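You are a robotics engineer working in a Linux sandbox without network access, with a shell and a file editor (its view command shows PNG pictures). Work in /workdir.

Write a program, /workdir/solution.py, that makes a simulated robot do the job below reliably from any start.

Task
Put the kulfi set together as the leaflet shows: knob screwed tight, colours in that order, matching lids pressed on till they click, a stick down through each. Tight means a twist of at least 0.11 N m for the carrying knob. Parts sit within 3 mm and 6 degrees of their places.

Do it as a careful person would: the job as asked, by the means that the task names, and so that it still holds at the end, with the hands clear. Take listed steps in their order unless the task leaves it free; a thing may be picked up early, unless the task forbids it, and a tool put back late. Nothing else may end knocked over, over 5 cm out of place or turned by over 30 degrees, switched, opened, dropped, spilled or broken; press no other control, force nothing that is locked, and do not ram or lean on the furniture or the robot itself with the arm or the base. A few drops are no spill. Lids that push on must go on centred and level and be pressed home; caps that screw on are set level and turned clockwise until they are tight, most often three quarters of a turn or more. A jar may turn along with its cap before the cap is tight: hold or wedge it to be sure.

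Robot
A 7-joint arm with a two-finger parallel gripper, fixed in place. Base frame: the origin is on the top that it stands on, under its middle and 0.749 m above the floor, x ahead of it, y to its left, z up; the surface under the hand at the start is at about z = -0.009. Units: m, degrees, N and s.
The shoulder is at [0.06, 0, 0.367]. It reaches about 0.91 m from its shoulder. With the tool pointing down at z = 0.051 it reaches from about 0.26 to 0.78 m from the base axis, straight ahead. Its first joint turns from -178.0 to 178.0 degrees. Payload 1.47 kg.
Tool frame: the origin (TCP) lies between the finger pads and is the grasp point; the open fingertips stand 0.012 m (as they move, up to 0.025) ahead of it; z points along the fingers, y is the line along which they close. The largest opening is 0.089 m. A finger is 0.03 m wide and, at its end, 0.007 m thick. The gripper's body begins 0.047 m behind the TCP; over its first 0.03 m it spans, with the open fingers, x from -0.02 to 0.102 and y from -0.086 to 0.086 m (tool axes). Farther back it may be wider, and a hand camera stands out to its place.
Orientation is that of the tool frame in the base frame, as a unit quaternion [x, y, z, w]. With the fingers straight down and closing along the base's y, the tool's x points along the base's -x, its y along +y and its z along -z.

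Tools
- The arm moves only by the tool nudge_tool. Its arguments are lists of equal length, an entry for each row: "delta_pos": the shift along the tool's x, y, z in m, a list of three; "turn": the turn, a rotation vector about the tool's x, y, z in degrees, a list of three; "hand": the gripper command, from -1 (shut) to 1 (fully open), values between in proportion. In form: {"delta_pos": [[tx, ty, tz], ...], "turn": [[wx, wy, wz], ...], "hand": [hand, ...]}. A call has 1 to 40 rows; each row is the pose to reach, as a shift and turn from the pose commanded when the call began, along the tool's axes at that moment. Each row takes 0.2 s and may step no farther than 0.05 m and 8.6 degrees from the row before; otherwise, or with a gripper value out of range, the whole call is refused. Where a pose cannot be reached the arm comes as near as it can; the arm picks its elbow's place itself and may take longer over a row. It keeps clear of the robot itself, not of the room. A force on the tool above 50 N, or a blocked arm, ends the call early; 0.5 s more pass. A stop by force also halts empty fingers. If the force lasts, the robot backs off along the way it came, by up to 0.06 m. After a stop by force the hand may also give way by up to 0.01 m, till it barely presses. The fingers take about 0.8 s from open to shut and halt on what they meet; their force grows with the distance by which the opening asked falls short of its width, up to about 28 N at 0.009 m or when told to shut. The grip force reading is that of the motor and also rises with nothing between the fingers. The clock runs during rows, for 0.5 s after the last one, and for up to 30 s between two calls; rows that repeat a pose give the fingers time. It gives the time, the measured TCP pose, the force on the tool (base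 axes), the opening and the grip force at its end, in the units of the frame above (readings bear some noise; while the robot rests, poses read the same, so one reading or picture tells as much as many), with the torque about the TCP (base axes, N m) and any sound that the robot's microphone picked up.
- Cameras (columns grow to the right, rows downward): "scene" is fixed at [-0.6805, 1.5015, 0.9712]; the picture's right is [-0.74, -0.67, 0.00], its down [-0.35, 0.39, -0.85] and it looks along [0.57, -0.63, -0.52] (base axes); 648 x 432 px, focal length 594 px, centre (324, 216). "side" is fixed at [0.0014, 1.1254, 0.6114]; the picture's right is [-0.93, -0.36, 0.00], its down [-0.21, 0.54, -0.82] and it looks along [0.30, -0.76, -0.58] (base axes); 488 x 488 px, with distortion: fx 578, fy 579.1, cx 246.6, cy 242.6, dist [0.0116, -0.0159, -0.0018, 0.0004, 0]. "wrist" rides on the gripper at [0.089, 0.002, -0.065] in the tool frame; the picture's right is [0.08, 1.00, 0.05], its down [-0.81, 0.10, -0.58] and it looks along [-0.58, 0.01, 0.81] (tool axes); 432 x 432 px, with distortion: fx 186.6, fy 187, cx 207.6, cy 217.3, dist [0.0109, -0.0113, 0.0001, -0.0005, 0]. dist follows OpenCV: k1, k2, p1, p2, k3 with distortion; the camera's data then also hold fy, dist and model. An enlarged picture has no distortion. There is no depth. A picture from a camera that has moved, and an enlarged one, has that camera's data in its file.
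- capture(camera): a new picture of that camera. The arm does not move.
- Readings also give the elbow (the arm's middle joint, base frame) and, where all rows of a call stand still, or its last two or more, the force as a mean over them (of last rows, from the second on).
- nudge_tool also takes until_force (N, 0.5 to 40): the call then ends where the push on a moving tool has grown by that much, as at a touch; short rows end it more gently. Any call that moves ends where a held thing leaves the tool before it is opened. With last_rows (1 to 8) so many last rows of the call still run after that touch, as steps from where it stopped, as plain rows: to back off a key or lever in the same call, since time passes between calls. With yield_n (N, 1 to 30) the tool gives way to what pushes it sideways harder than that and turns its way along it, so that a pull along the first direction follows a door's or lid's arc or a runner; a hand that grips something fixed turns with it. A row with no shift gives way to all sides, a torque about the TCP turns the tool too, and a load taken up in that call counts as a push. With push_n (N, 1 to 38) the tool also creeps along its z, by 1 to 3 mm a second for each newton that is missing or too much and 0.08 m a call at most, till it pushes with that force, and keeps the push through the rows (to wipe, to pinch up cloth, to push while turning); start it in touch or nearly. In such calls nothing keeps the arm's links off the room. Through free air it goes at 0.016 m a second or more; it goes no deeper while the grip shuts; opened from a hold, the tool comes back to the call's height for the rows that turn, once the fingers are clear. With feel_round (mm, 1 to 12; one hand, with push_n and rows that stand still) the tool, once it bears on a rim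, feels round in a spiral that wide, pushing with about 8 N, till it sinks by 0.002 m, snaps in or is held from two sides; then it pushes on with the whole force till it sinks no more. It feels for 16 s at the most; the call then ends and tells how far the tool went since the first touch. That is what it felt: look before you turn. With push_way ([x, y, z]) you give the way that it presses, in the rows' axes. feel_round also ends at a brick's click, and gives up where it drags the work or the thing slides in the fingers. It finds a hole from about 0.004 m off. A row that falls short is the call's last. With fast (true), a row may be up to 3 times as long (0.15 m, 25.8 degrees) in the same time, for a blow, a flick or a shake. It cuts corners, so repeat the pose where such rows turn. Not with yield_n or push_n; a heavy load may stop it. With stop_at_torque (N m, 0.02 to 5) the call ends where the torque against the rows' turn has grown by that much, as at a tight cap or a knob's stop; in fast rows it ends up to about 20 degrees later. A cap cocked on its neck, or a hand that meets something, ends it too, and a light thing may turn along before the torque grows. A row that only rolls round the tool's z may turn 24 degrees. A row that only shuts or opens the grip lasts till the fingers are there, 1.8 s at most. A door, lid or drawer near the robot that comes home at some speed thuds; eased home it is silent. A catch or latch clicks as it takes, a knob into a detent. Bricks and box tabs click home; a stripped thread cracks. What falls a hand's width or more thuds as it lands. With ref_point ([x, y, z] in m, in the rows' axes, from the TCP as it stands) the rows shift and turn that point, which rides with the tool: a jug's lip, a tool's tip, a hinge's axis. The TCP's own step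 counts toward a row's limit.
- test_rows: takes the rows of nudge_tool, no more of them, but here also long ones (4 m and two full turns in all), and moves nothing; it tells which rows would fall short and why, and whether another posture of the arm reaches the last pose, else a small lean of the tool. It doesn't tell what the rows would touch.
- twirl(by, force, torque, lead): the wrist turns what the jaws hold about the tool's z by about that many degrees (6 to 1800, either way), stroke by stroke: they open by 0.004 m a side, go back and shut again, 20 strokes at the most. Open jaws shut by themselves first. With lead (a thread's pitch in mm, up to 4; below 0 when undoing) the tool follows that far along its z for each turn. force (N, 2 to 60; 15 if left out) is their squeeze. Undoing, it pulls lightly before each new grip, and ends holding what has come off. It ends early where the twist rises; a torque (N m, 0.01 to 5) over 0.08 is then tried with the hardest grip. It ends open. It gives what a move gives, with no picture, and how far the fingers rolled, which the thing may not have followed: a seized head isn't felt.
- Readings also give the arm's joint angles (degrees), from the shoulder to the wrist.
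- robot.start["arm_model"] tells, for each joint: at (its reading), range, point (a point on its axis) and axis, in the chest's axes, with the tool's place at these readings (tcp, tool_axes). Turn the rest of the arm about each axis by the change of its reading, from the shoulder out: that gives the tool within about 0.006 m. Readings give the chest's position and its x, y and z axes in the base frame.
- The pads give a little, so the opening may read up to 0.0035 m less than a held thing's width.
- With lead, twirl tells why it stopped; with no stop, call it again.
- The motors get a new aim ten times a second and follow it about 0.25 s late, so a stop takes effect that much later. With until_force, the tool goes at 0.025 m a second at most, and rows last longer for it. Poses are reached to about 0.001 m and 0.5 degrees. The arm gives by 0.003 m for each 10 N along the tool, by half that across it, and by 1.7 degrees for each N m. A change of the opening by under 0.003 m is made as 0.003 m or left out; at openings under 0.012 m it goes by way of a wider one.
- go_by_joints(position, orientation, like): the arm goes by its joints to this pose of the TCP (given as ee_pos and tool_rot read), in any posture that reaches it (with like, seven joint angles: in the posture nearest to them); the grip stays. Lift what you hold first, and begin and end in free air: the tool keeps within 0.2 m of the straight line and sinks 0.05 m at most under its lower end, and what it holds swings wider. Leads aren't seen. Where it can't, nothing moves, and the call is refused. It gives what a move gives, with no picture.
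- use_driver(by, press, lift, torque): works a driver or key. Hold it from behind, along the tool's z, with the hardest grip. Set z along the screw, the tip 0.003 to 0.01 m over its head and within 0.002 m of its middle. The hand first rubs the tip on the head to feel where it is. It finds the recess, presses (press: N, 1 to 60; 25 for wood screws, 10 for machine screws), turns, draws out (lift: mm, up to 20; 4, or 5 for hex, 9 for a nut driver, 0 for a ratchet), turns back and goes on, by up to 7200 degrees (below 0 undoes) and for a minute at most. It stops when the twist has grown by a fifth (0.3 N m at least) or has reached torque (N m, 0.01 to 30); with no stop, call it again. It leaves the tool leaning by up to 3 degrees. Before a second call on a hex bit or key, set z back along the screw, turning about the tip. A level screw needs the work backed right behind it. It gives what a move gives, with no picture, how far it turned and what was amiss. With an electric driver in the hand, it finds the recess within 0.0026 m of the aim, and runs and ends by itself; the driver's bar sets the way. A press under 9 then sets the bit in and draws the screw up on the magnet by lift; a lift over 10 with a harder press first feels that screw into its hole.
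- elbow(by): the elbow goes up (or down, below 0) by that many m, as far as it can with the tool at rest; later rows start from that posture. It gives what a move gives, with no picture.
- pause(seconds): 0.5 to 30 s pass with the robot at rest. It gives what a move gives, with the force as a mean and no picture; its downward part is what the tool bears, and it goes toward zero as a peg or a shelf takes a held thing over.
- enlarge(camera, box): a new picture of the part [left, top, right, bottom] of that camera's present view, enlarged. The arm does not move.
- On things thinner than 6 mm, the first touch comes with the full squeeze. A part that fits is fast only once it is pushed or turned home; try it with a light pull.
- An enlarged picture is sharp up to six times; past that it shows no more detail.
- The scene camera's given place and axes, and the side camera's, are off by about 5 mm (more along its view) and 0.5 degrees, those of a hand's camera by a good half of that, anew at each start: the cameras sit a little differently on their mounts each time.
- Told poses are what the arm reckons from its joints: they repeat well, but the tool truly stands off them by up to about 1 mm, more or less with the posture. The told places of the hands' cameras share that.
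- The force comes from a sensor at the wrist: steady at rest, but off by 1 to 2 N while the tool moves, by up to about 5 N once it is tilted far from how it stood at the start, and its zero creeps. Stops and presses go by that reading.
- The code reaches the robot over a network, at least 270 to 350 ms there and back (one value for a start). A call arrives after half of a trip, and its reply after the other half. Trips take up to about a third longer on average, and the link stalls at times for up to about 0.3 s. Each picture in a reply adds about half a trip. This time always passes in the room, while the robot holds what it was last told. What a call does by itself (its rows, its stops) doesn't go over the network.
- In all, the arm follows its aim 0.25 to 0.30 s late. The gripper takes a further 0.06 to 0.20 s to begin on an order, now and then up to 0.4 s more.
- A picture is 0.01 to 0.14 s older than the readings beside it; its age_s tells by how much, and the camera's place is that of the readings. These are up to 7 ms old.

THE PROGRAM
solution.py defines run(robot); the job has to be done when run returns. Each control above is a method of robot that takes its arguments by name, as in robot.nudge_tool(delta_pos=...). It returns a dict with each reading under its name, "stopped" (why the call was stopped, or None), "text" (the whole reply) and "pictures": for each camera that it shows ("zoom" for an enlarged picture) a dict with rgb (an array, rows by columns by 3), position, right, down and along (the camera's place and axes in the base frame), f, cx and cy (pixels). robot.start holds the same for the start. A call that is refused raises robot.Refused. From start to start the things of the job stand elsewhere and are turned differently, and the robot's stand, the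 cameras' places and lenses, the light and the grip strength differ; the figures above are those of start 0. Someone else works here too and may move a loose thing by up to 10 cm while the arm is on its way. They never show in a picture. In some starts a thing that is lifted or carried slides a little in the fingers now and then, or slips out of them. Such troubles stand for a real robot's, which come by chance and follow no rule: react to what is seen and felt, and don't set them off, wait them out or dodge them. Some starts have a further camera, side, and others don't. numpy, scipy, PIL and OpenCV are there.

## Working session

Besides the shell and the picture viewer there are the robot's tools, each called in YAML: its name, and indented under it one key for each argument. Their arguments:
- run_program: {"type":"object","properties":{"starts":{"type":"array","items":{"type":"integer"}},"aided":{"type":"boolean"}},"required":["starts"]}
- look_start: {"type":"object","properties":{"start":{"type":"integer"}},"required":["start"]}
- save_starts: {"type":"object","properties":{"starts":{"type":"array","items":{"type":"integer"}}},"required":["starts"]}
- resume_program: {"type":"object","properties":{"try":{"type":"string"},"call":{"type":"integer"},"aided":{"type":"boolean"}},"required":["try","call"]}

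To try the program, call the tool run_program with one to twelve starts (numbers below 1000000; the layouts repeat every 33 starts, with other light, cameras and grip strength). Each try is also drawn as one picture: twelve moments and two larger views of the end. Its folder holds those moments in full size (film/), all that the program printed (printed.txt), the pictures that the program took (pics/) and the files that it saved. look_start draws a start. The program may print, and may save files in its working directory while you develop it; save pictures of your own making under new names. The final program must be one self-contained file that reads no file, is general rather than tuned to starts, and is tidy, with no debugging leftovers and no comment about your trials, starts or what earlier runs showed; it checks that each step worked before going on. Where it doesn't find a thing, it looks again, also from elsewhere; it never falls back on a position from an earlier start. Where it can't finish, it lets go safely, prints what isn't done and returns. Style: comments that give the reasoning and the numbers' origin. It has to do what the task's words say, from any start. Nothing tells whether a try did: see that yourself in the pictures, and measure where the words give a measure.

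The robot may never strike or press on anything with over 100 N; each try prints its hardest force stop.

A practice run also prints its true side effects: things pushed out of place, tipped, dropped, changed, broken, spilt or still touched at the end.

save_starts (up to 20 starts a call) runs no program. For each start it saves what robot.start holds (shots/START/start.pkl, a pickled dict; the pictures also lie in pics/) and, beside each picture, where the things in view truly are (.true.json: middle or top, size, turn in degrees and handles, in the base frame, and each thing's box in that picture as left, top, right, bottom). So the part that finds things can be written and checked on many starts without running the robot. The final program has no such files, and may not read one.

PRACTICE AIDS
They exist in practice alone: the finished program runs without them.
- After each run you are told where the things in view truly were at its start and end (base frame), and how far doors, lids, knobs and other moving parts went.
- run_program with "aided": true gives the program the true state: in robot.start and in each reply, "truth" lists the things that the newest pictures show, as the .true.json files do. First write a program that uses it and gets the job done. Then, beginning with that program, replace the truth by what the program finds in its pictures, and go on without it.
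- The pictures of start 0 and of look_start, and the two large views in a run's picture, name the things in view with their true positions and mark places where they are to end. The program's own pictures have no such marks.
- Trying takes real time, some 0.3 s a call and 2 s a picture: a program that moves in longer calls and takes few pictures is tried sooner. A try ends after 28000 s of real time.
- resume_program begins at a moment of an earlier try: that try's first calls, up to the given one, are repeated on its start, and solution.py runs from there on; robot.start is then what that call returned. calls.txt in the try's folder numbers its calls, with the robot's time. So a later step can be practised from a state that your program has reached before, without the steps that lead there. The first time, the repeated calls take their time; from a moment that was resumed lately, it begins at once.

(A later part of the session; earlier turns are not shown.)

```bash
cd /workdir && ls -la src dev backup runs | head -150 && wc -l src/*.py && cat src/a_*.py src/b_*.py
```

```text
backup:
total 16
drwxr-xr-x 4 agent agent 4096 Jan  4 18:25 .
drwxr-xr-x 9 agent agent 4096 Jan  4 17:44 ..
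drwxr-xr-x 2 agent agent 4096 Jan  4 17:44 src_020
drwxr-xr-x 2 agent agent 4096 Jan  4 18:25 src_023

dev:
total 6828
drwxr-xr-x 2 agent agent    4096 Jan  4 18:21 .
drwxr-xr-x 9 agent agent    4096 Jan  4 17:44 ..
-rw-r--r-- 1 agent agent    2744 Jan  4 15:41 base.py
-rw-r--r-- 1 agent agent    3948 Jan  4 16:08 base2.py
-rw-r--r-- 1 agent agent    6475 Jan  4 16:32 base3.py
-rw-r--r-- 1 agent agent    2213 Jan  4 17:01 cal.pkl
-rw-r--r-- 1 agent agent    4170 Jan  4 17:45 debug_tail.py
-rw-r--r-- 1 agent agent     241 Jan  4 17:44 ed.py
-rw-r--r-- 1 agent agent    1090 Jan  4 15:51 fit0.py
-rw-r--r-- 1 agent agent    3242 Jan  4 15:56 fit1.py
-rw-r--r-- 1 agent agent    2902 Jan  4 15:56 fit2.py
-rw-r--r-- 1 agent agent    1619 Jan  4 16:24 ik.py
-rw-r--r-- 1 agent agent     437 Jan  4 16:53 ld.py
-rw-r--r-- 1 agent agent     749 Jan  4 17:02 lp.pkl
-rw-r--r-- 1 agent agent 1392628 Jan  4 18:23 m0.png
-rw-r--r-- 1 agent agent 1961455 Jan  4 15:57 m1.png
-rw-r--r-- 1 agent agent 3476305 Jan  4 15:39 m2.png
-rwxr-xr-x 1 agent agent     292 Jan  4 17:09 mk.sh
-rw-r--r-- 1 agent agent     833 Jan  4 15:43 mont.py
-rw-r--r-- 1 agent agent    2072 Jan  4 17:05 p1.py
-rw-r--r-- 1 agent agent     505 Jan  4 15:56 par.pkl
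-rw-r--r-- 1 agent agent     529 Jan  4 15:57 par2.pkl
-rw-r--r-- 1 agent agent     312 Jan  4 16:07 pk.py
-rw-r--r-- 1 agent agent    1897 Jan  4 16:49 plate.py
-rw-r--r-- 1 agent agent     588 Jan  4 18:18 probe_tail.py
-rw-r--r-- 1 agent agent     813 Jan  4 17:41 rv.py
-rw-r--r-- 1 agent agent    1204 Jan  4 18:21 st.py
-rw-r--r-- 1 agent agent    1511 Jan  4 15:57 stiff.py
-rw-r--r-- 1 agent agent     844 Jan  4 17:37 t1.py
-rw-r--r-- 1 agent agent     701 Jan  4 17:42 t2.py
-rw-r--r-- 1 agent agent     365 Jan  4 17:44 t3.py
-rw-r--r-- 1 agent agent    1589 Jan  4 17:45 t4.py
-rw-r--r-- 1 agent agent     827 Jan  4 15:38 tr.py
-rw-r--r-- 1 agent agent    1240 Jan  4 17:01 v1.py
-rw-r--r-- 1 agent agent    1741 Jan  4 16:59 v2.py
-rw-r--r-- 1 agent agent    1700 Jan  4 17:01 v3.py
-rw-r--r-- 1 agent agent    2008 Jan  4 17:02 v4.py
-rw-r--r-- 1 agent agent    1920 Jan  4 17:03 v5.py
-rw-r--r-- 1 agent agent    1153 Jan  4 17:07 v6.py
-rw-r--r-- 1 agent agent    1315 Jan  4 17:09 v7.py

runs:
total 208
drwxr-xr-x 52 agent agent 4096 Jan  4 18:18 .
drwxr-xr-x  9 agent agent 4096 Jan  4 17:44 ..
drwxr-xr-x  3 agent agent 4096 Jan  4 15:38 003_start7
drwxr-xr-x  4 agent agent 4096 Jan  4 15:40 004_start2
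drwxr-xr-x  4 agent agent 4096 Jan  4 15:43 005_start1
drwxr-xr-x  4 agent agent 4096 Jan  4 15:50 006_start1
drwxr-xr-x  4 agent agent 4096 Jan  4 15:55 007_start1
drwxr-xr-x  4 agent agent 4096 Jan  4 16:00 008_start0
drwxr-xr-x  4 agent agent 4096 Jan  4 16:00 008_start1
drwxr-xr-x  4 agent agent 4096 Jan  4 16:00 008_start12
drwxr-xr-x  4 agent agent 4096 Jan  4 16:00 008_start2
drwxr-xr-x  4 agent agent 4096 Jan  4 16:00 008_start20
drwxr-xr-x  4 agent agent 4096 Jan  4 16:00 008_start3
drwxr-xr-x  4 agent agent 4096 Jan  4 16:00 008_start4
drwxr-xr-x  4 agent agent 4096 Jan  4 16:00 008_start5
drwxr-xr-x  4 agent agent 4096 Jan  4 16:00 008_start6
drwxr-xr-x  4 agent agent 4096 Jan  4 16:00 008_start7
drwxr-xr-x  4 agent agent 4096 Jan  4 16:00 008_start8
drwxr-xr-x  4 agent agent 4096 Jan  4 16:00 008_start9
drwxr-xr-x  4 agent agent 4096 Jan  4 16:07 009_start8
drwxr-xr-x  4 agent agent 4096 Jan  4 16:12 010_start8
drwxr-xr-x  4 agent agent 4096 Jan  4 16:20 011_start8
drwxr-xr-x  4 agent agent 4096 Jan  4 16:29 012_start19
drwxr-xr-x  4 agent agent 4096 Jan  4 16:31 013_start20
drwxr-xr-x  4 agent agent 4096 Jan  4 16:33 014_start8
drwxr-xr-x  4 agent agent 4096 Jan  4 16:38 015_start8
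drwxr-xr-x  4 agent agent 4096 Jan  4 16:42 016_start8
drwxr-xr-x  4 agent agent 4096 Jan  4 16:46 017_start8
drwxr-xr-x  4 agent agent 4096 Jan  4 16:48 018_start8
drwxr-xr-x  4 agent agent 4096 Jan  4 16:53 019_start33
drwxr-xr-x  4 agent agent 4096 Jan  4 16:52 019_start36
drwxr-xr-x  4 agent agent 4096 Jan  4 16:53 019_start40
drwxr-xr-x  4 agent agent 4096 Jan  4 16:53 019_start45
drwxr-xr-x  4 agent agent 4096 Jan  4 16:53 019_start48
drwxr-xr-x  4 agent agent 4096 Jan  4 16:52 019_start52
drwxr-xr-x  4 agent agent 4096 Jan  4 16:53 019_start53
drwxr-xr-x  4 agent agent 4096 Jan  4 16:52 019_start61
drwxr-xr-x  4 agent agent 4096 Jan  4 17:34 020_start66
drwxr-xr-x  4 agent agent 4096 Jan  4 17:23 020_start67
drwxr-xr-x  4 agent agent 4096 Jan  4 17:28 020_start85
drwxr-xr-x  4 agent agent 4096 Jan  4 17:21 020_start86
drwxr-xr-x  4 agent agent 4096 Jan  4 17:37 021_start20
drwxr-xr-x  4 agent agent 4096 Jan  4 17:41 022_start20
drwxr-xr-x  4 agent agent 4096 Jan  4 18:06 023_start100
drwxr-xr-x  4 agent agent 4096 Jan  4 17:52 023_start102
drwxr-xr-x  4 agent agent 4096 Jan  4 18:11 023_start107
drwxr-xr-x  4 agent agent 4096 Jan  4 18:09 023_start111
drwxr-xr-x  4 agent agent 4096 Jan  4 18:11 023_start114
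drwxr-xr-x  4 agent agent 4096 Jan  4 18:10 023_start118
drwxr-xr-x  4 agent agent 4096 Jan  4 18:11 023_start119
drwxr-xr-x  4 agent agent 4096 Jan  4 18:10 023_start124
drwxr-xr-x  4 agent agent 4096 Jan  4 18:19 024_start102

src:
total 92
drwxr-xr-x 2 agent agent  4096 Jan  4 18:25 .
drwxr-xr-x 9 agent agent  4096 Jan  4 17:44 ..
-rw-r--r-- 1 agent agent  2662 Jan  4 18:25 a_geometry.py
-rw-r--r-- 1 agent agent 12904 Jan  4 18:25 b_arm.py
-rw-r--r-- 1 agent agent  4345 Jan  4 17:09 c_camera.py
-rw-r--r-- 1 agent agent  8121 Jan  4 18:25 d_shapes.py
-rw-r--r-- 1 agent agent 10077 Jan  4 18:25 e_fit.py
-rw-r--r-- 1 agent agent 12040 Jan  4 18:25 f_scene.py
-rw-r--r-- 1 agent agent  6560 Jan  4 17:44 g_plan.py
-rw-r--r-- 1 agent agent 15557 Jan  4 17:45 h_job.py
  104 src/a_geometry.py
  260 src/b_arm.py
   89 src/c_camera.py
  164 src/d_shapes.py
  194 src/e_fit.py
  208 src/f_scene.py
  133 src/g_plan.py
  341 src/h_job.py
 1493 total
"""Put a kulfi set together as its leaflet shows.

The hand camera sweeps the table, is calibrated on the stand and reads the leaflet.  Then knob,
moulds, lids and sticks are fitted in the leaflet's order.  Each part is measured again right before
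it is gripped, and once more in the fingers right before it is set down; each step is checked by
touch, by sound or by sight.

Lengths are in m and angles in degrees, except in the tables marked mm.
"""
import contextlib
import itertools
from dataclasses import dataclass, field, replace

import cv2
import numpy as np
from scipy.optimize import least_squares
from scipy.spatial.transform import Rotation

MM = 0.001
UP = np.array([0.0, 0.0, 1.0])


class Setback(Exception):
    """A step did not work out; it may be tried again."""


class Unseen(Setback):
    """Something is not where it was last seen."""


class Slipped(Unseen):
    """The part has left the fingers."""


# ------------------------------------------------------------------------------------- geometry

def norm(v):
    return np.linalg.norm(v, axis=-1)


def unit(v):
    return v / np.maximum(norm(v), 1e-12)[..., None]


def dot(a, b):
    return np.sum(a * b, axis=-1)


def wrap(angle, period=360):
    return (angle + period / 2) % period - period / 2


def heading(v):
    return np.degrees(np.arctan2(v[..., 1], v[..., 0]))


def toward(angle):
    """The level unit vector with this heading."""
    a = np.radians(angle)
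    return np.stack([np.cos(a), np.sin(a), np.zeros_like(a)], axis=-1)


def level(v):
    return v * [1, 1, 0]


def angle_between(a, b):
    return np.degrees(np.arccos(np.clip(dot(unit(a), unit(b)), -1, 1)))


def about(axis, angle):
    """Rotation matrices about "x", "y" or "z", for an angle or an array of angles."""
    a = np.radians(angle)
    k = "xyz".index(axis)
    i, j = (k + 1) % 3, (k + 2) % 3
    rot = np.zeros(np.shape(a) + (3, 3))
    rot[..., k, k] = 1
    rot[..., i, i] = rot[..., j, j] = np.cos(a)
    rot[..., j, i], rot[..., i, j] = np.sin(a), -np.sin(a)
    return rot


def apply(rot, v):
    return (rot @ np.asarray(v)[..., None])[..., 0]


def inverse(rot):
    return np.swapaxes(rot, -1, -2)


def swing(a, b):
    """The least rotation that takes the direction a to the direction b."""
    return Rotation.from_rotvec(unit(np.cross(a, b)) * angle_between(a, b), degrees=True).as_matrix()


def rotation_vector(rot):
    return Rotation.from_matrix(rot).as_rotvec(degrees=True)


def tool_axes(yaw, lean=0.0):
    """Fingers down, the camera's side heading `yaw`; `lean` swings the fingertips to that side."""
    return about("z", yaw) @ about("x", 180) @ about("y", lean)


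# ----------------------------------------------------------------------------------- kinematics

# The links of robot.start["arm_model"] with every joint turned back to zero.  The joints then turn
# about z and y by turns.
SHOULDER = np.array([0.06, 0, 0.367])
UPPER_ARM = np.array([0.0525, 0, 0.293])
FOREARM = np.array([-0.0775, 0, 0.3425])
WRIST_TO_TCP = np.array([-0.076, 0, 0.247])
JOINT_LOW = np.array([-175, -116, -175, -3, -175, -95, -175])
JOINT_HIGH = np.array([175, 118, 175, 181, 175, 178, 175])

# The robot's own stand, triangulated from the fixed cameras: a plate with a pole on it.
PLATE_LOW, PLATE_HIGH = np.array([-0.14, -0.135, -1]), np.array([0.138, 0.215, 0.1])
POLE = np.array([-0.101, 0.166, 0])
COLUMN_RADIUS = 0.063
PLATE_CORNERS = np.array([(-0.14, -0.135, 0.1), (0.138, -0.135, 0.1), (0.138, 0.215, 0.1), (-0.14, 0.215, 0.1)])
ROBOT_EDGES = np.concatenate(
    [*np.linspace(PLATE_CORNERS, np.roll(PLATE_CORNERS, 1, axis=0), 30)]
    + [level(SHOULDER) + z * UP + COLUMN_RADIUS * toward(np.arange(-150, 151, 15)) for z in np.arange(0.12, 0.43, 0.03)])

# The wrist stands 76 mm beside the tool's axis.  Usually it is on the shoulder's side (family 0),
# and the folded elbow then keeps an upright tool 0.215 m from the first joint.  With the wrist
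# turned to the far side the tool comes in to 0.14 m.  Families 1 to 4 are those postures, by the
# signs of joints 5 and 2.  Straight moves stay within a family.
FAMILIES = 5
WRIST_SIDE = np.array([0, 1, 1, -1, -1])
UNFIT = 1000.0      # the cost of what cannot be done


def forward(joints):
    """For joint angles (..., 7): the TCP, the tool's axes, and the places of the elbow, of its
    housing (70 mm to one side) and of the wrist."""
    q = np.moveaxis(joints, -1, 0)
    upper = about("z", q[0]) @ about("y", q[1]) @ about("z", q[2])
    fore = upper @ about("y", q[3])
    hand = fore @ about("z", q[4]) @ about("y", q[5])
    elbow = SHOULDER + upper @ UPPER_ARM
    wrist = elbow + fore @ FOREARM
    limbs = np.stack([elbow, elbow - 0.07 * upper[..., 1], wrist])
    return wrist + hand @ WRIST_TO_TCP, hand @ about("z", q[6] + 180), limbs


def postures(pos, rot):
    """Joint angles (..., n, 7) that reach the poses, NaN where there are none.

    The last joint is tried in steps.  That fixes the wrist's centre; its distance from the shoulder
    gives the elbow's angle, its direction joints 5 and 6, and the shoulder makes up the rest.
    """
    def pitch(v):
        return np.degrees(np.arctan2(v[..., 0], v[..., 2]))

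    q7 = np.arange(-170.0, 171, 10)
    wrist = rot[..., None, :, :] @ about("z", 180 - q7)
    centre = apply(inverse(wrist), pos[..., None, :] - SHOULDER) - WRIST_TO_TCP
    a, b = norm(UPPER_ARM), norm(FOREARM)
    with np.errstate(invalid="ignore"):
        bend = np.degrees(np.arccos((dot(centre, centre) - a * a - b * b) / (2 * a * b)))
        q4 = bend + pitch(UPPER_ARM) - pitch(FOREARM)
        span = about("y", -q4) @ UPPER_ARM + FOREARM
        twist = np.degrees(np.arcsin(-centre[..., 1] / span[..., 0]))
    found = []
    for q5 in (twist, wrap(180 - twist)):
        q6 = wrap(pitch(apply(about("z", -q5), span)) - pitch(centre))
        upper = wrist @ about("y", -q6) @ about("z", -q5) @ about("y", -q4)
        for sign in (1, -1):
            q1, q3 = heading(sign * upper[..., 2]), heading(sign * upper[..., 2, :] * [-1, 1, 1])
            q2 = sign * angle_between(upper[..., 2], UP)
            found.append(np.stack([q1, q2, q3, q4, q5, q6, q7 + 0 * q4], axis=-1))
    return np.concatenate(found, axis=-2)


def family(joints):
    return np.where(abs(joints[..., 4]) <= 90, 0, 1 + (joints[..., 1] > 0) + 2 * (joints[..., 4] < 0))


def robot_room(points):
    """How far points are from the robot's plate, pole and column."""
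    plate = np.maximum(PLATE_LOW - points, points - PLATE_HIGH).max(axis=-1)
    column = np.maximum(norm(level(points - SHOULDER)) - COLUMN_RADIUS, points[..., 2] - 0.43)
    return np.min([plate, column, norm(level(points) - POLE) - 0.04], axis=0)


def arm_room(joints):
    """How far the elbow and the wrist stay from the pole, and the hand from the shoulder."""
    pos, rot, limbs = forward(joints)
    housing = SHOULDER + 0.055 * toward(joints[..., 0] + 90)
    hand = pos - 0.08 * rot[..., 2] - housing
    return np.minimum(norm(level(limbs) - POLE).min(axis=0) - 0.115, np.maximum(norm(level(hand)), hand[..., 2]) - 0.155)


def strain(joints):
    """How awkward postures are: near the joints' ends, twisted, or with the elbow hanging low."""
    spare = np.minimum(joints - JOINT_LOW, JOINT_HIGH - joints)
    spare[..., 3] = np.minimum(spare[..., 3], joints[..., 3] - 30)      # the elbow is straight at 23
    cost = np.sum(np.maximum(1 - spare / 30, 0) ** 3, axis=-1) * 4
    cost += np.sin(np.radians(joints[..., 4])) ** 2
    cost += np.maximum(abs(joints[..., 1]) - 60, 0) / 40
    room = arm_room(joints)
    cost += np.maximum(1 - room / 0.04, 0)
    possible = (spare.min(axis=-1) > 3) & (room > 0)
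    possible &= (family(joints) > 0) | (abs(joints[..., 2]) <= 90) & (joints[..., 5] > 0)
    return np.where(possible, cost, UNFIT)


def easiest(pos, rot):
    """For each family, the strain (..., FAMILIES) and the joint angles of its easiest posture."""
    joints = postures(pos, rot)
    member = family(joints)[..., None, :] == np.arange(FAMILIES)[:, None]
    cost = np.where(member, strain(joints)[..., None, :], UNFIT)
    return cost.min(axis=-1), np.take_along_axis(joints, cost.argmin(axis=-1)[..., None], axis=-2)


def effort(start, goal):
    """What a change of posture costs; turning the wrist to its other side is a wide swing."""
    turned = abs(WRIST_SIDE[family(start)] - WRIST_SIDE[family(goal)])
    return np.nan_to_num(abs(goal - start) @ [1, 0, 1, 0, 0, 0, 0.2]) / 400 + 0.7 * turned


# ------------------------------------------------------------------------------------------ arm

FULL_GAP = 0.089


def finger_reach(gap):
    """How far the fingertips stand ahead of the TCP.  They swing on 52 mm links, which gives the
    stated 0.012 m when open and 0.025 m at the most."""
    return 0.025 - 0.052 + np.sqrt(0.052 ** 2 - (gap / 2 - 0.01) ** 2)


class Arm:
    """Moves the robot in the base frame and keeps its latest readings."""

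    def __init__(self, robot):
        self.robot = robot
        self.held_width = None      # the opening at which a part is held
        self.heard = ""
        self.read(robot.start)
        self.gap = self.opening     # the opening asked
        self.aim, self.aim_rot = self.pos, self.rot     # the pose asked, from which rows count

    def read(self, reply):
        self.pos = np.array(reply["ee_pos"])
        self.rot = Rotation.from_quat(reply["tool_rot"]).as_matrix()
        self.joints = np.array(reply["joint angles"])
        self.force = np.array(reply.get("mean force", reply["force"]))
        self.moment = np.array(reply["moment"])
        self.opening = reply["finger_gap"]
        self.heard += str(reply.get("heard", ""))

    def check_hold(self, stop=None):
        if self.held_width and (self.opening < self.held_width - 2 * MM or "left the tool" in str(stop)):
            self.held_width = None
            raise Slipped("it slipped out of the fingers")

    def rows(self, shifts, turns):
        hand = float(np.clip(2 * self.gap / FULL_GAP - 1, -1, 1))
        return dict(delta_pos=np.asarray(shifts, float).tolist(),
                    turn=np.asarray(turns, float).tolist(), hand=[hand] * len(shifts))

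    def nudge(self, shift, turn, count, still=0, **options):
        """Shift and turn in the tool's axes.  Tells whether a stop asked for in `options` came."""
        share = np.minimum(np.arange(1, count + still + 1) / count, 1)[:, None]
        start, way = self.aim, self.aim_rot @ shift
        reply = self.robot.nudge_tool(**self.rows(share * shift, share * turn), **options)
        self.read(reply)
        stop = reply["stopped"] or ""
        short = "out of reach" in reply["text"]
        if "row's line" in stop:
            self.aim = start + unit(way) * dot(self.pos - start, unit(way))
        elif stop or short:
            self.aim, self.aim_rot = self.pos, self.rot
        else:
            self.aim = start + way
            self.aim_rot = self.aim_rot @ Rotation.from_rotvec(turn, degrees=True).as_matrix()
        self.check_hold(stop)
        if short or stop and "asked" not in stop:
            raise Setback(stop or "the arm fell short of a pose")
        return bool(stop)

    def move(self, pos, rot=None, step=0.04, still=0, **options):
        """Go in a straight line, `step` per row, and stand there for `still` rows."""
        shift = (pos - self.aim) @ self.aim_rot
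        turn = np.zeros(3) if rot is None else rotation_vector(self.aim_rot.T @ rot)
        count = int(np.clip(np.ceil(max(norm(shift) / step, norm(turn) / 8)), 1, 40 - still))
        return self.nudge(shift, turn, count, still, **options)

    def feel(self, pos, rot=None, force=3.0, step=0.002):
        """Go slowly toward `pos`; tells whether the tool met something on the way."""
        return self.move(pos, rot, step, until_force=force)

    def roll(self, angle, step=20, advance=0.0, still=0, **options):
        """Turn about the tool's z, clockwise as the hand sees it, `step` per row."""
        return self.nudge(advance * UP, angle * UP, int(abs(angle) / step) + 1, still, **options)

    def set_gap(self, gap):
        self.gap, self.held_width = gap, None
        self.move(self.aim, still=1)

    def rest(self):
        """Let the arm's swaying die down, so that pictures and readings agree."""
        self.read(self.robot.pause(seconds=0.5))
        self.check_hold()

    def reaches(self, places, rot):
        """Whether straight moves through these places are within reach from the present posture."""
        turns = [rotation_vector(self.aim_rot.T @ rot)] * len(places)
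        reply = self.robot.test_rows(**self.rows((np.array(places) - self.aim) @ self.aim_rot, turns))
        return "fall short" not in reply["text"]

    def swing_to(self, joints, halvings=6):
        """Go straight in joint space, in pieces short enough for go_by_joints to take."""
        path, rots, _ = forward(np.linspace(self.joints, joints, 13))
        reply = None
        if norm(path - np.linspace(path[0], path[-1], 13)).max() < 0.12:
            with contextlib.suppress(self.robot.Refused):
                reply = self.robot.go_by_joints(position=path[-1].tolist(), like=joints.tolist(),
                                                orientation=Rotation.from_matrix(rots[-1]).as_quat().tolist())
        if reply is None:
            if not halvings:
                raise Setback("the arm finds no way there")
            self.swing_to((self.joints + joints) / 2, halvings - 1)
            self.swing_to(joints, halvings - 1)
            return
        self.read(reply)
        self.aim, self.aim_rot = (self.pos, self.rot) if reply["stopped"] else (path[-1], rots[-1])
        self.check_hold(reply["stopped"])
        if reply["stopped"]:
            raise Setback(reply["stopped"])

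    def detour(self, goal, outline, room):
        """A posture to pass on the way to `goal`, or None where the direct way is clear.

        `outline` are points of the hand and its load in the tool frame; `room` gives the clearance
        of points in the base frame.
        """
        share = np.linspace(0, 1, 9)[:, None, None]
        offsets = np.random.default_rng(0).normal(size=(400, 7)) * np.linspace(0, 25, 400)[:, None]
        vias = np.clip((self.joints + goal) / 2 + offsets, JOINT_LOW + 3, JOINT_HIGH - 3)
        paths = np.concatenate([self.joints + share * (vias - self.joints), vias + share * (goal - vias)])
        pos, rot, _ = forward(paths)
        clear = np.minimum(room(pos[..., None, :] + outline @ inverse(rot)).min(axis=-1), arm_room(paths))
        lack = np.maximum(min(0, clear[0, 0] - 0.005, clear[-1, 0] - 0.005) - clear.min(axis=0), 0)
        best = np.argmin(50 * lack + norm(np.diff(pos, axis=0)).sum(axis=0) + norm(offsets) / 100)
        return vias[best] if lack[0] > lack[best] else None

    def travel(self, goal, outline, room):
        """Go through free air to the posture `goal`."""
        legs = [goal]
        if WRIST_SIDE[family(self.joints)] != WRIST_SIDE[family(goal)]:
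            # The wrist turns over with the hand in line with the forearm.  Drawn back and raised, the
            # hand then stays within 0.4 m of the shoulder; facing left, the elbow misses the pole.
            facing = np.clip(heading(self.pos - SHOULDER), 15, 80)
            legs = [np.array([facing, -70, 0, 150, q[4], 0, q[6]]) for q in (self.joints, goal)] + legs
        for leg in legs:
            via = self.detour(leg, outline, room)
            if via is not None:
                self.swing_to(via)
            self.swing_to(leg)
```

```bash
cd /workdir && cat src/c_*.py src/d_*.py
```

```text
# --------------------------------------------------------------------------------------- camera

def edge_field(rgb):
    """The edges' direction at each pixel as (cos, sin) of twice its normal's angle.

    Its length is near 1 on any clear edge, faint or strong, and near 0 on grain and plain faces, so
    that neither the light nor the colours count.
    """
    smooth = cv2.GaussianBlur(rgb.astype(np.float32), (0, 0), 0.8)
    gx, gy = (cv2.Scharr(smooth, -1, *order, scale=1 / 32) for order in ((1, 0), (0, 1)))
    xx, yy, xy = dot(gx, gx), dot(gy, gy), dot(gx, gy)
    return np.dstack([xx - yy, 2 * xy]) / (xx + yy + 6.0 ** 2)[..., None]


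def sample(image, pixels):
    """The image's values at pixels (..., 2), 0 outside."""
    flat = np.asarray(pixels, np.float32).reshape(-1, 2)
    padded = np.resize(flat, (len(flat) // 1024 + 1, 1024, 2))      # remap takes no very long rows
    values = cv2.remap(image, padded, None, cv2.INTER_LINEAR).reshape(-1, *image.shape[2:])
    return values[:len(flat)].reshape(pixels.shape[:-1] + image.shape[2:])


class View:
    """An enlarged picture from the hand camera, and where it was taken from."""

    def __init__(self, picture, mount_error):
        self.rgb = picture["rgb"]
        self.focal = picture["f"]
        self.centre = np.array([picture["cx"], picture["cy"]]) - 0.5    # to the pixels' middles
        self.told_eye = np.array(picture["position"])
        self.told_axes = np.array([picture["right"], picture["down"], picture["along"]]).T
        self.smooth = cv2.GaussianBlur(self.rgb.astype(np.float32), (0, 0), 0.7)
        self.edges = edge_field(self.rgb)
        self.correct(mount_error)

    def correct(self, mount_error):
        """Allow for the camera's shift (m) and turn on its bracket, both in its own axes."""
        self.mount_error = mount_error
        self.eye = self.told_eye + self.told_axes @ mount_error[:3]
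        self.axes = self.told_axes @ Rotation.from_rotvec(mount_error[3:], degrees=True).as_matrix()

    def project(self, points):
        local = (points - self.eye) @ self.axes
        return self.centre + self.focal * local[..., :2] / np.maximum(local[..., 2:], 1e-3)

    def inside(self, pixels):
        return np.all((pixels > 3) & (pixels < np.array(self.rgb.shape[1::-1]) - 4), axis=-1)

    def trace(self, points, tangents):
        """Pixels of points on curves, and the curves' normals in the picture."""
        pixels = self.project(points)
        return pixels, unit(self.project(points + 1e-4 * tangents) - pixels)[..., ::-1] * [1, -1]

    def pixels_per_m(self, point):
        return self.focal / max((point - self.eye) @ self.axes[:, 2], 0.02)


class Camera:
    """The camera on the hand."""

    # The open fingers come into view 44 degrees from the tool's z, and the narrowest lens ends 7
    # degrees the other way; this is the middle of what lies between.
    GAZE = about("y", -18) @ UP

    def __init__(self, robot, arm):
        self.robot, self.arm = robot, arm
        picture = robot.capture(camera="wrist")["pictures"]["wrist"]
        self.lens = View(picture, np.zeros(6))
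        self.place = (self.lens.eye - arm.pos) @ arm.rot
        self.axes = arm.rot.T @ self.lens.axes
        self.mount_error = np.zeros(6)

    def zoom(self, target, radius):
        """An enlarged picture of the ball round `target`."""
        arm, size = self.arm, np.array(self.lens.rgb.shape[1::-1])
        local = ((target - arm.pos) @ arm.rot - self.place) @ self.axes
        rim = local + radius * toward(np.arange(0, 360, 30)) @ swing(UP, local).T
        pixels = self.lens.centre + self.lens.focal * rim[:, :2] / np.maximum(rim[:, 2:], 1e-3)
        low, high = np.clip(pixels.min(axis=0), 0, size), np.clip(pixels.max(axis=0), 0, size)
        half = np.clip((high - low).max() / 2, size.min() / 12, size.min() / 2 - 1)     # sixfold at most
        middle = np.clip((low + high) / 2, half + 0.5, size - half - 0.5)
        reply = self.robot.enlarge(camera="wrist", box=[*(middle - half).tolist(), *(middle + half).tolist()])
        return View(reply["pictures"]["zoom"], self.mount_error)

    def standpoint(self, target, rot, distance):
        """Where the TCP has to be for the camera to gaze at `target` from this distance."""
        return target - rot @ (self.place + distance * self.GAZE)


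# --------------------------------------------------------------------------------------- shapes

WHOLE, NEAR, FAR = 0, 1, -1     # which part of a rim stands out, as seen from the eye
BARE = -np.inf


@dataclass(eq=False)
class Shape:
    """A kind of thing at scale 1, in mm from the middle of its foot."""
    name: str
    rims: list = ()         # level circles, the plainest first: middle, radius, the part that shows
    profile: list = ()      # its round body: radius and height, from the bottom up
    lines: list = ()        # straight edges: their two ends
    blanks: list = ()       # shapes that would show if its edges ran on where they should end

    def outline(self, eye):
        """Points on the edges that show from `eye`, and the edges' directions there."""
        points, tangents = [np.empty((0, 3))], [np.empty((0, 3))]
        for centre, radius, part in self.rims:
            spokes = toward(np.linspace(0, 360, int(10 * radius ** 0.5), endpoint=False))
            rim = centre + radius * spokes
            shows = part * dot(eye - rim, spokes) >= 0
            points.append(rim[shows])
            tangents.append(np.cross(UP, spokes[shows]))
        lines = [np.array(ends, float) for ends in self.lines]
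        for (r0, z0), (r1, z1) in zip(self.profile, self.profile[1:]):
            cosine = (r0 + (r1 - r0) * (eye[2] - z0) / max(z1 - z0, 1e-6)) / max(norm(level(eye)), 1e-6)
            if abs(cosine) < 1:
                for spoke in toward(heading(eye) + np.degrees(np.arccos(cosine)) * np.array([1, -1])):
                    lines.append((r0 * spoke + z0 * UP, r1 * spoke + z1 * UP))
        for a, b in lines:
            points.append(np.linspace(a, b, int(2 + 2 * norm(b - a) ** 0.5))[1:-1])
            tangents.append(np.broadcast_to(unit(b - a), points[-1].shape))
        points, tangents = np.concatenate(points), np.concatenate(tangents)
        shows = ~self.hides(points, eye)
        return points[shows], tangents[shows]

    def hides(self, points, eye):
        """Whether its body stands between these points on it and the eye."""
        rays = points + np.geomspace(1, 50, 12)[:, None, None] * unit(eye - points)
        radii, heights = np.transpose(self.profile or [(0, 0)])
        return (norm(level(rays)) < np.interp(rays[..., 2], heights, radii, 0, 0) - 0.05).any(axis=0)


@dataclass(eq=False)
class Thing:
    """A shape at a place."""
    shape: Shape
    foot: np.ndarray
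    scale: float = 1.0
    rot: np.ndarray = field(default_factory=lambda: np.eye(3))
    colour: str = ""
    sunk: float = BARE      # up to this height (mm) it is hidden in what holds it
    match: float = 0.0      # the share of its outline that the pictures bore out

    @property
    def name(self):
        return f"{self.colour} {self.shape.name}".strip()

    @property
    def axis(self):
        return self.rot[:, 2]

    @property
    def head(self):
        """The middle of its plainest rim."""
        return self.point(self.shape.rims[0][0])

    @property
    def middle(self):
        return self.rim_points().mean(axis=0)

    @property
    def tilt(self):
        return angle_between(self.axis, UP)

    @property
    def lying(self):
        return self.tilt > 45

    def point(self, local):
        return self.foot + self.scale * MM * np.asarray(local) @ self.rot.T

    def local(self, point):
        return (point - self.foot) @ self.rot / (self.scale * MM)

    def moved(self, shift, rot=np.eye(3), pivot=np.zeros(3)):
        return replace(self, foot=pivot + shift + rot @ (self.foot - pivot), rot=rot @ self.rot)

    def outline(self, view):
        points, tangents = self.shape.outline(self.local(view.eye))
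        return points[points[:, 2] > self.sunk], tangents[points[:, 2] > self.sunk]

    def rim_points(self):
        spokes = toward(np.arange(0, 360, 15))
        circles = [rim[:2] for rim in self.shape.rims] + [(z * UP, radius) for radius, z in self.shape.profile[1:-1]]
        return self.point(np.concatenate([centre + radius * spokes for centre, radius in circles]))


# All measures were taken from close views.  The set comes in sizes some percent apart, all of its
# parts alike, so one scale is found from the stand.
RINGS = 64.3 * toward(np.arange(0, 360, 60))
RING = Shape("ring", [(65.8 * UP, 24.5, WHOLE), (65.8 * UP, 20.9, FAR), (62.3 * UP, 19.6, FAR), (64.3 * UP, 19.6, NEAR)])
STAND = Shape("stand", [(7.5 * UP, 89.5, WHOLE), (111.7 * UP, 6.8, WHOLE), (123.8 * UP, 2.4, FAR)]
              + [(ring + centre, radius, part) for ring in RINGS for centre, radius, part in RING.rims],
              [(6.8, 70), (6.8, 111.7)])
KNOB = Shape("knob", [(31.8 * UP, 15.75, WHOLE), (36 * UP, 11.8, WHOLE), (18.9 * UP, 15.75, WHOLE), (0 * UP, 9, WHOLE)],
             [(9, 0), (9, 13), (15.75, 18.9), (15.75, 31.8), (11.8, 36)])
MOULD = Shape("mould", [(98 * UP, 20.1, WHOLE), (96.7 * UP, 22, FAR), (0 * UP, 12.9, WHOLE)],
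              [(12.9, 0), (22, 88.5), (22, 96.7)])
LID = Shape("lid", [(11 * UP, 25.45, WHOLE), (0 * UP, 25.45, WHOLE), (22.5 * UP, 7, WHOLE), (22.5 * UP, 5.45, WHOLE)],
            [(25.45, 0), (25.45, 11), (7, 11), (7, 22.5)])
STICK = Shape("stick", [(150.5 * UP, 1.9, WHOLE), (0.5 * UP, 1.9, WHOLE)], [(2.4, z) for z in np.linspace(0, 151, 7)],
              blanks=[Shape("", profile=[(2.4, z), (2.4, z + 25)]) for z in (-25, 151)])

HOLES = np.array([(x, y, 34) for x in (0, -45.3, 45.3) for y in (-17.1, 17.1)])
HOLE_DEPTH = 30
BLOCK_TOP = [(-59.2, -31.1, 34), (59.2, -31.1, 34), (59.2, 31.1, 34), (-59.2, 31.1, 34)]
BLOCK = Shape("block", [(hole, 3.6, NEAR) for hole in HOLES], lines=list(zip(BLOCK_TOP, np.roll(BLOCK_TOP, 1, axis=0))))

# The leaflet: x runs to the reader's right and y up the sheet, which leans back.
LEAFLET_SLOPE = about("x", 60)
LEAFLET_ROWS = (3, 11, 98, 186, 273, 305)
LEAFLET = Shape("leaflet", lines=[((-200, y, 0), (200, y, 0)) for y in LEAFLET_ROWS]
                + [((x, 11, 0), (x, 273, 0)) for x in (-210, -201, -67, 67, 201, 210)])
BLANK_PAPER = [(x, y, 0) for x in (-85, -50, 50, 85) for y in (45, 135, 235)]
STEP_MOULDS = [[(118, 240, 0), (151, 227, 0)], [(-153, 144, 0), (-116, 153, 0)], [(1, 154, 0), (-1, 132, 0)]]
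FROM_ABOVE = (135, 48, 0) + 25 * toward(np.arange(0, 360, 60))


@dataclass
class Handling:
    """How a part is gripped and where it goes, in mm."""
    waist: float        # the height at which the pads bear on it
    width: float        # its width there
    depth: float        # how far the fingertips go past that
    squeeze: float      # how far under that width the fingers are told to go
    lift: float         # how high the hand hovers over it, and lifts it straight
    seat: float         # its foot's height over the foot of what carries it
    entry: float        # how deep it goes into or over that
    play: float         # how far off the middle it still goes in
    fallen: float       # the tilt at which it comes to rest after a fall, in degrees


# The thin moulds get about 15 N; the other parts are solid where they are gripped.
HANDLING = {
    KNOB: Handling(waist=25, width=31.2, depth=12, squeeze=10, lift=75, seat=117.7, entry=6.1, play=0.8, fallen=71),
    MOULD: Handling(waist=92, width=44, depth=12, squeeze=5.5, lift=115, seat=8, entry=58, play=2, fallen=84),
    LID: Handling(waist=18, width=14.2, depth=5, squeeze=10, lift=70, seat=91.3, entry=6.7, play=1.5, fallen=0),
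    STICK: Handling(waist=134, width=4.8, depth=6, squeeze=10, lift=70, seat=-87, entry=110, play=2.5, fallen=90)}


def seat_on(stack, shape):
    """A part of this shape as it sits when it has just been set on the stack.

    A stack is the stand or a ring, with the colour that it takes, and then the parts fitted on it.
    """
    handling, carrier = HANDLING[shape], stack[-1]
    foot = carrier.point((handling.seat + handling.entry) * UP) - carrier.scale * MM * handling.entry * UP
    return Thing(shape, foot, carrier.scale, colour="" if shape is STICK else stack[0].colour,
                 sunk=handling.entry if shape in (MOULD, STICK) else BARE)


NEXT_PART = {STAND: KNOB, RING: MOULD, MOULD: LID, LID: STICK}
```

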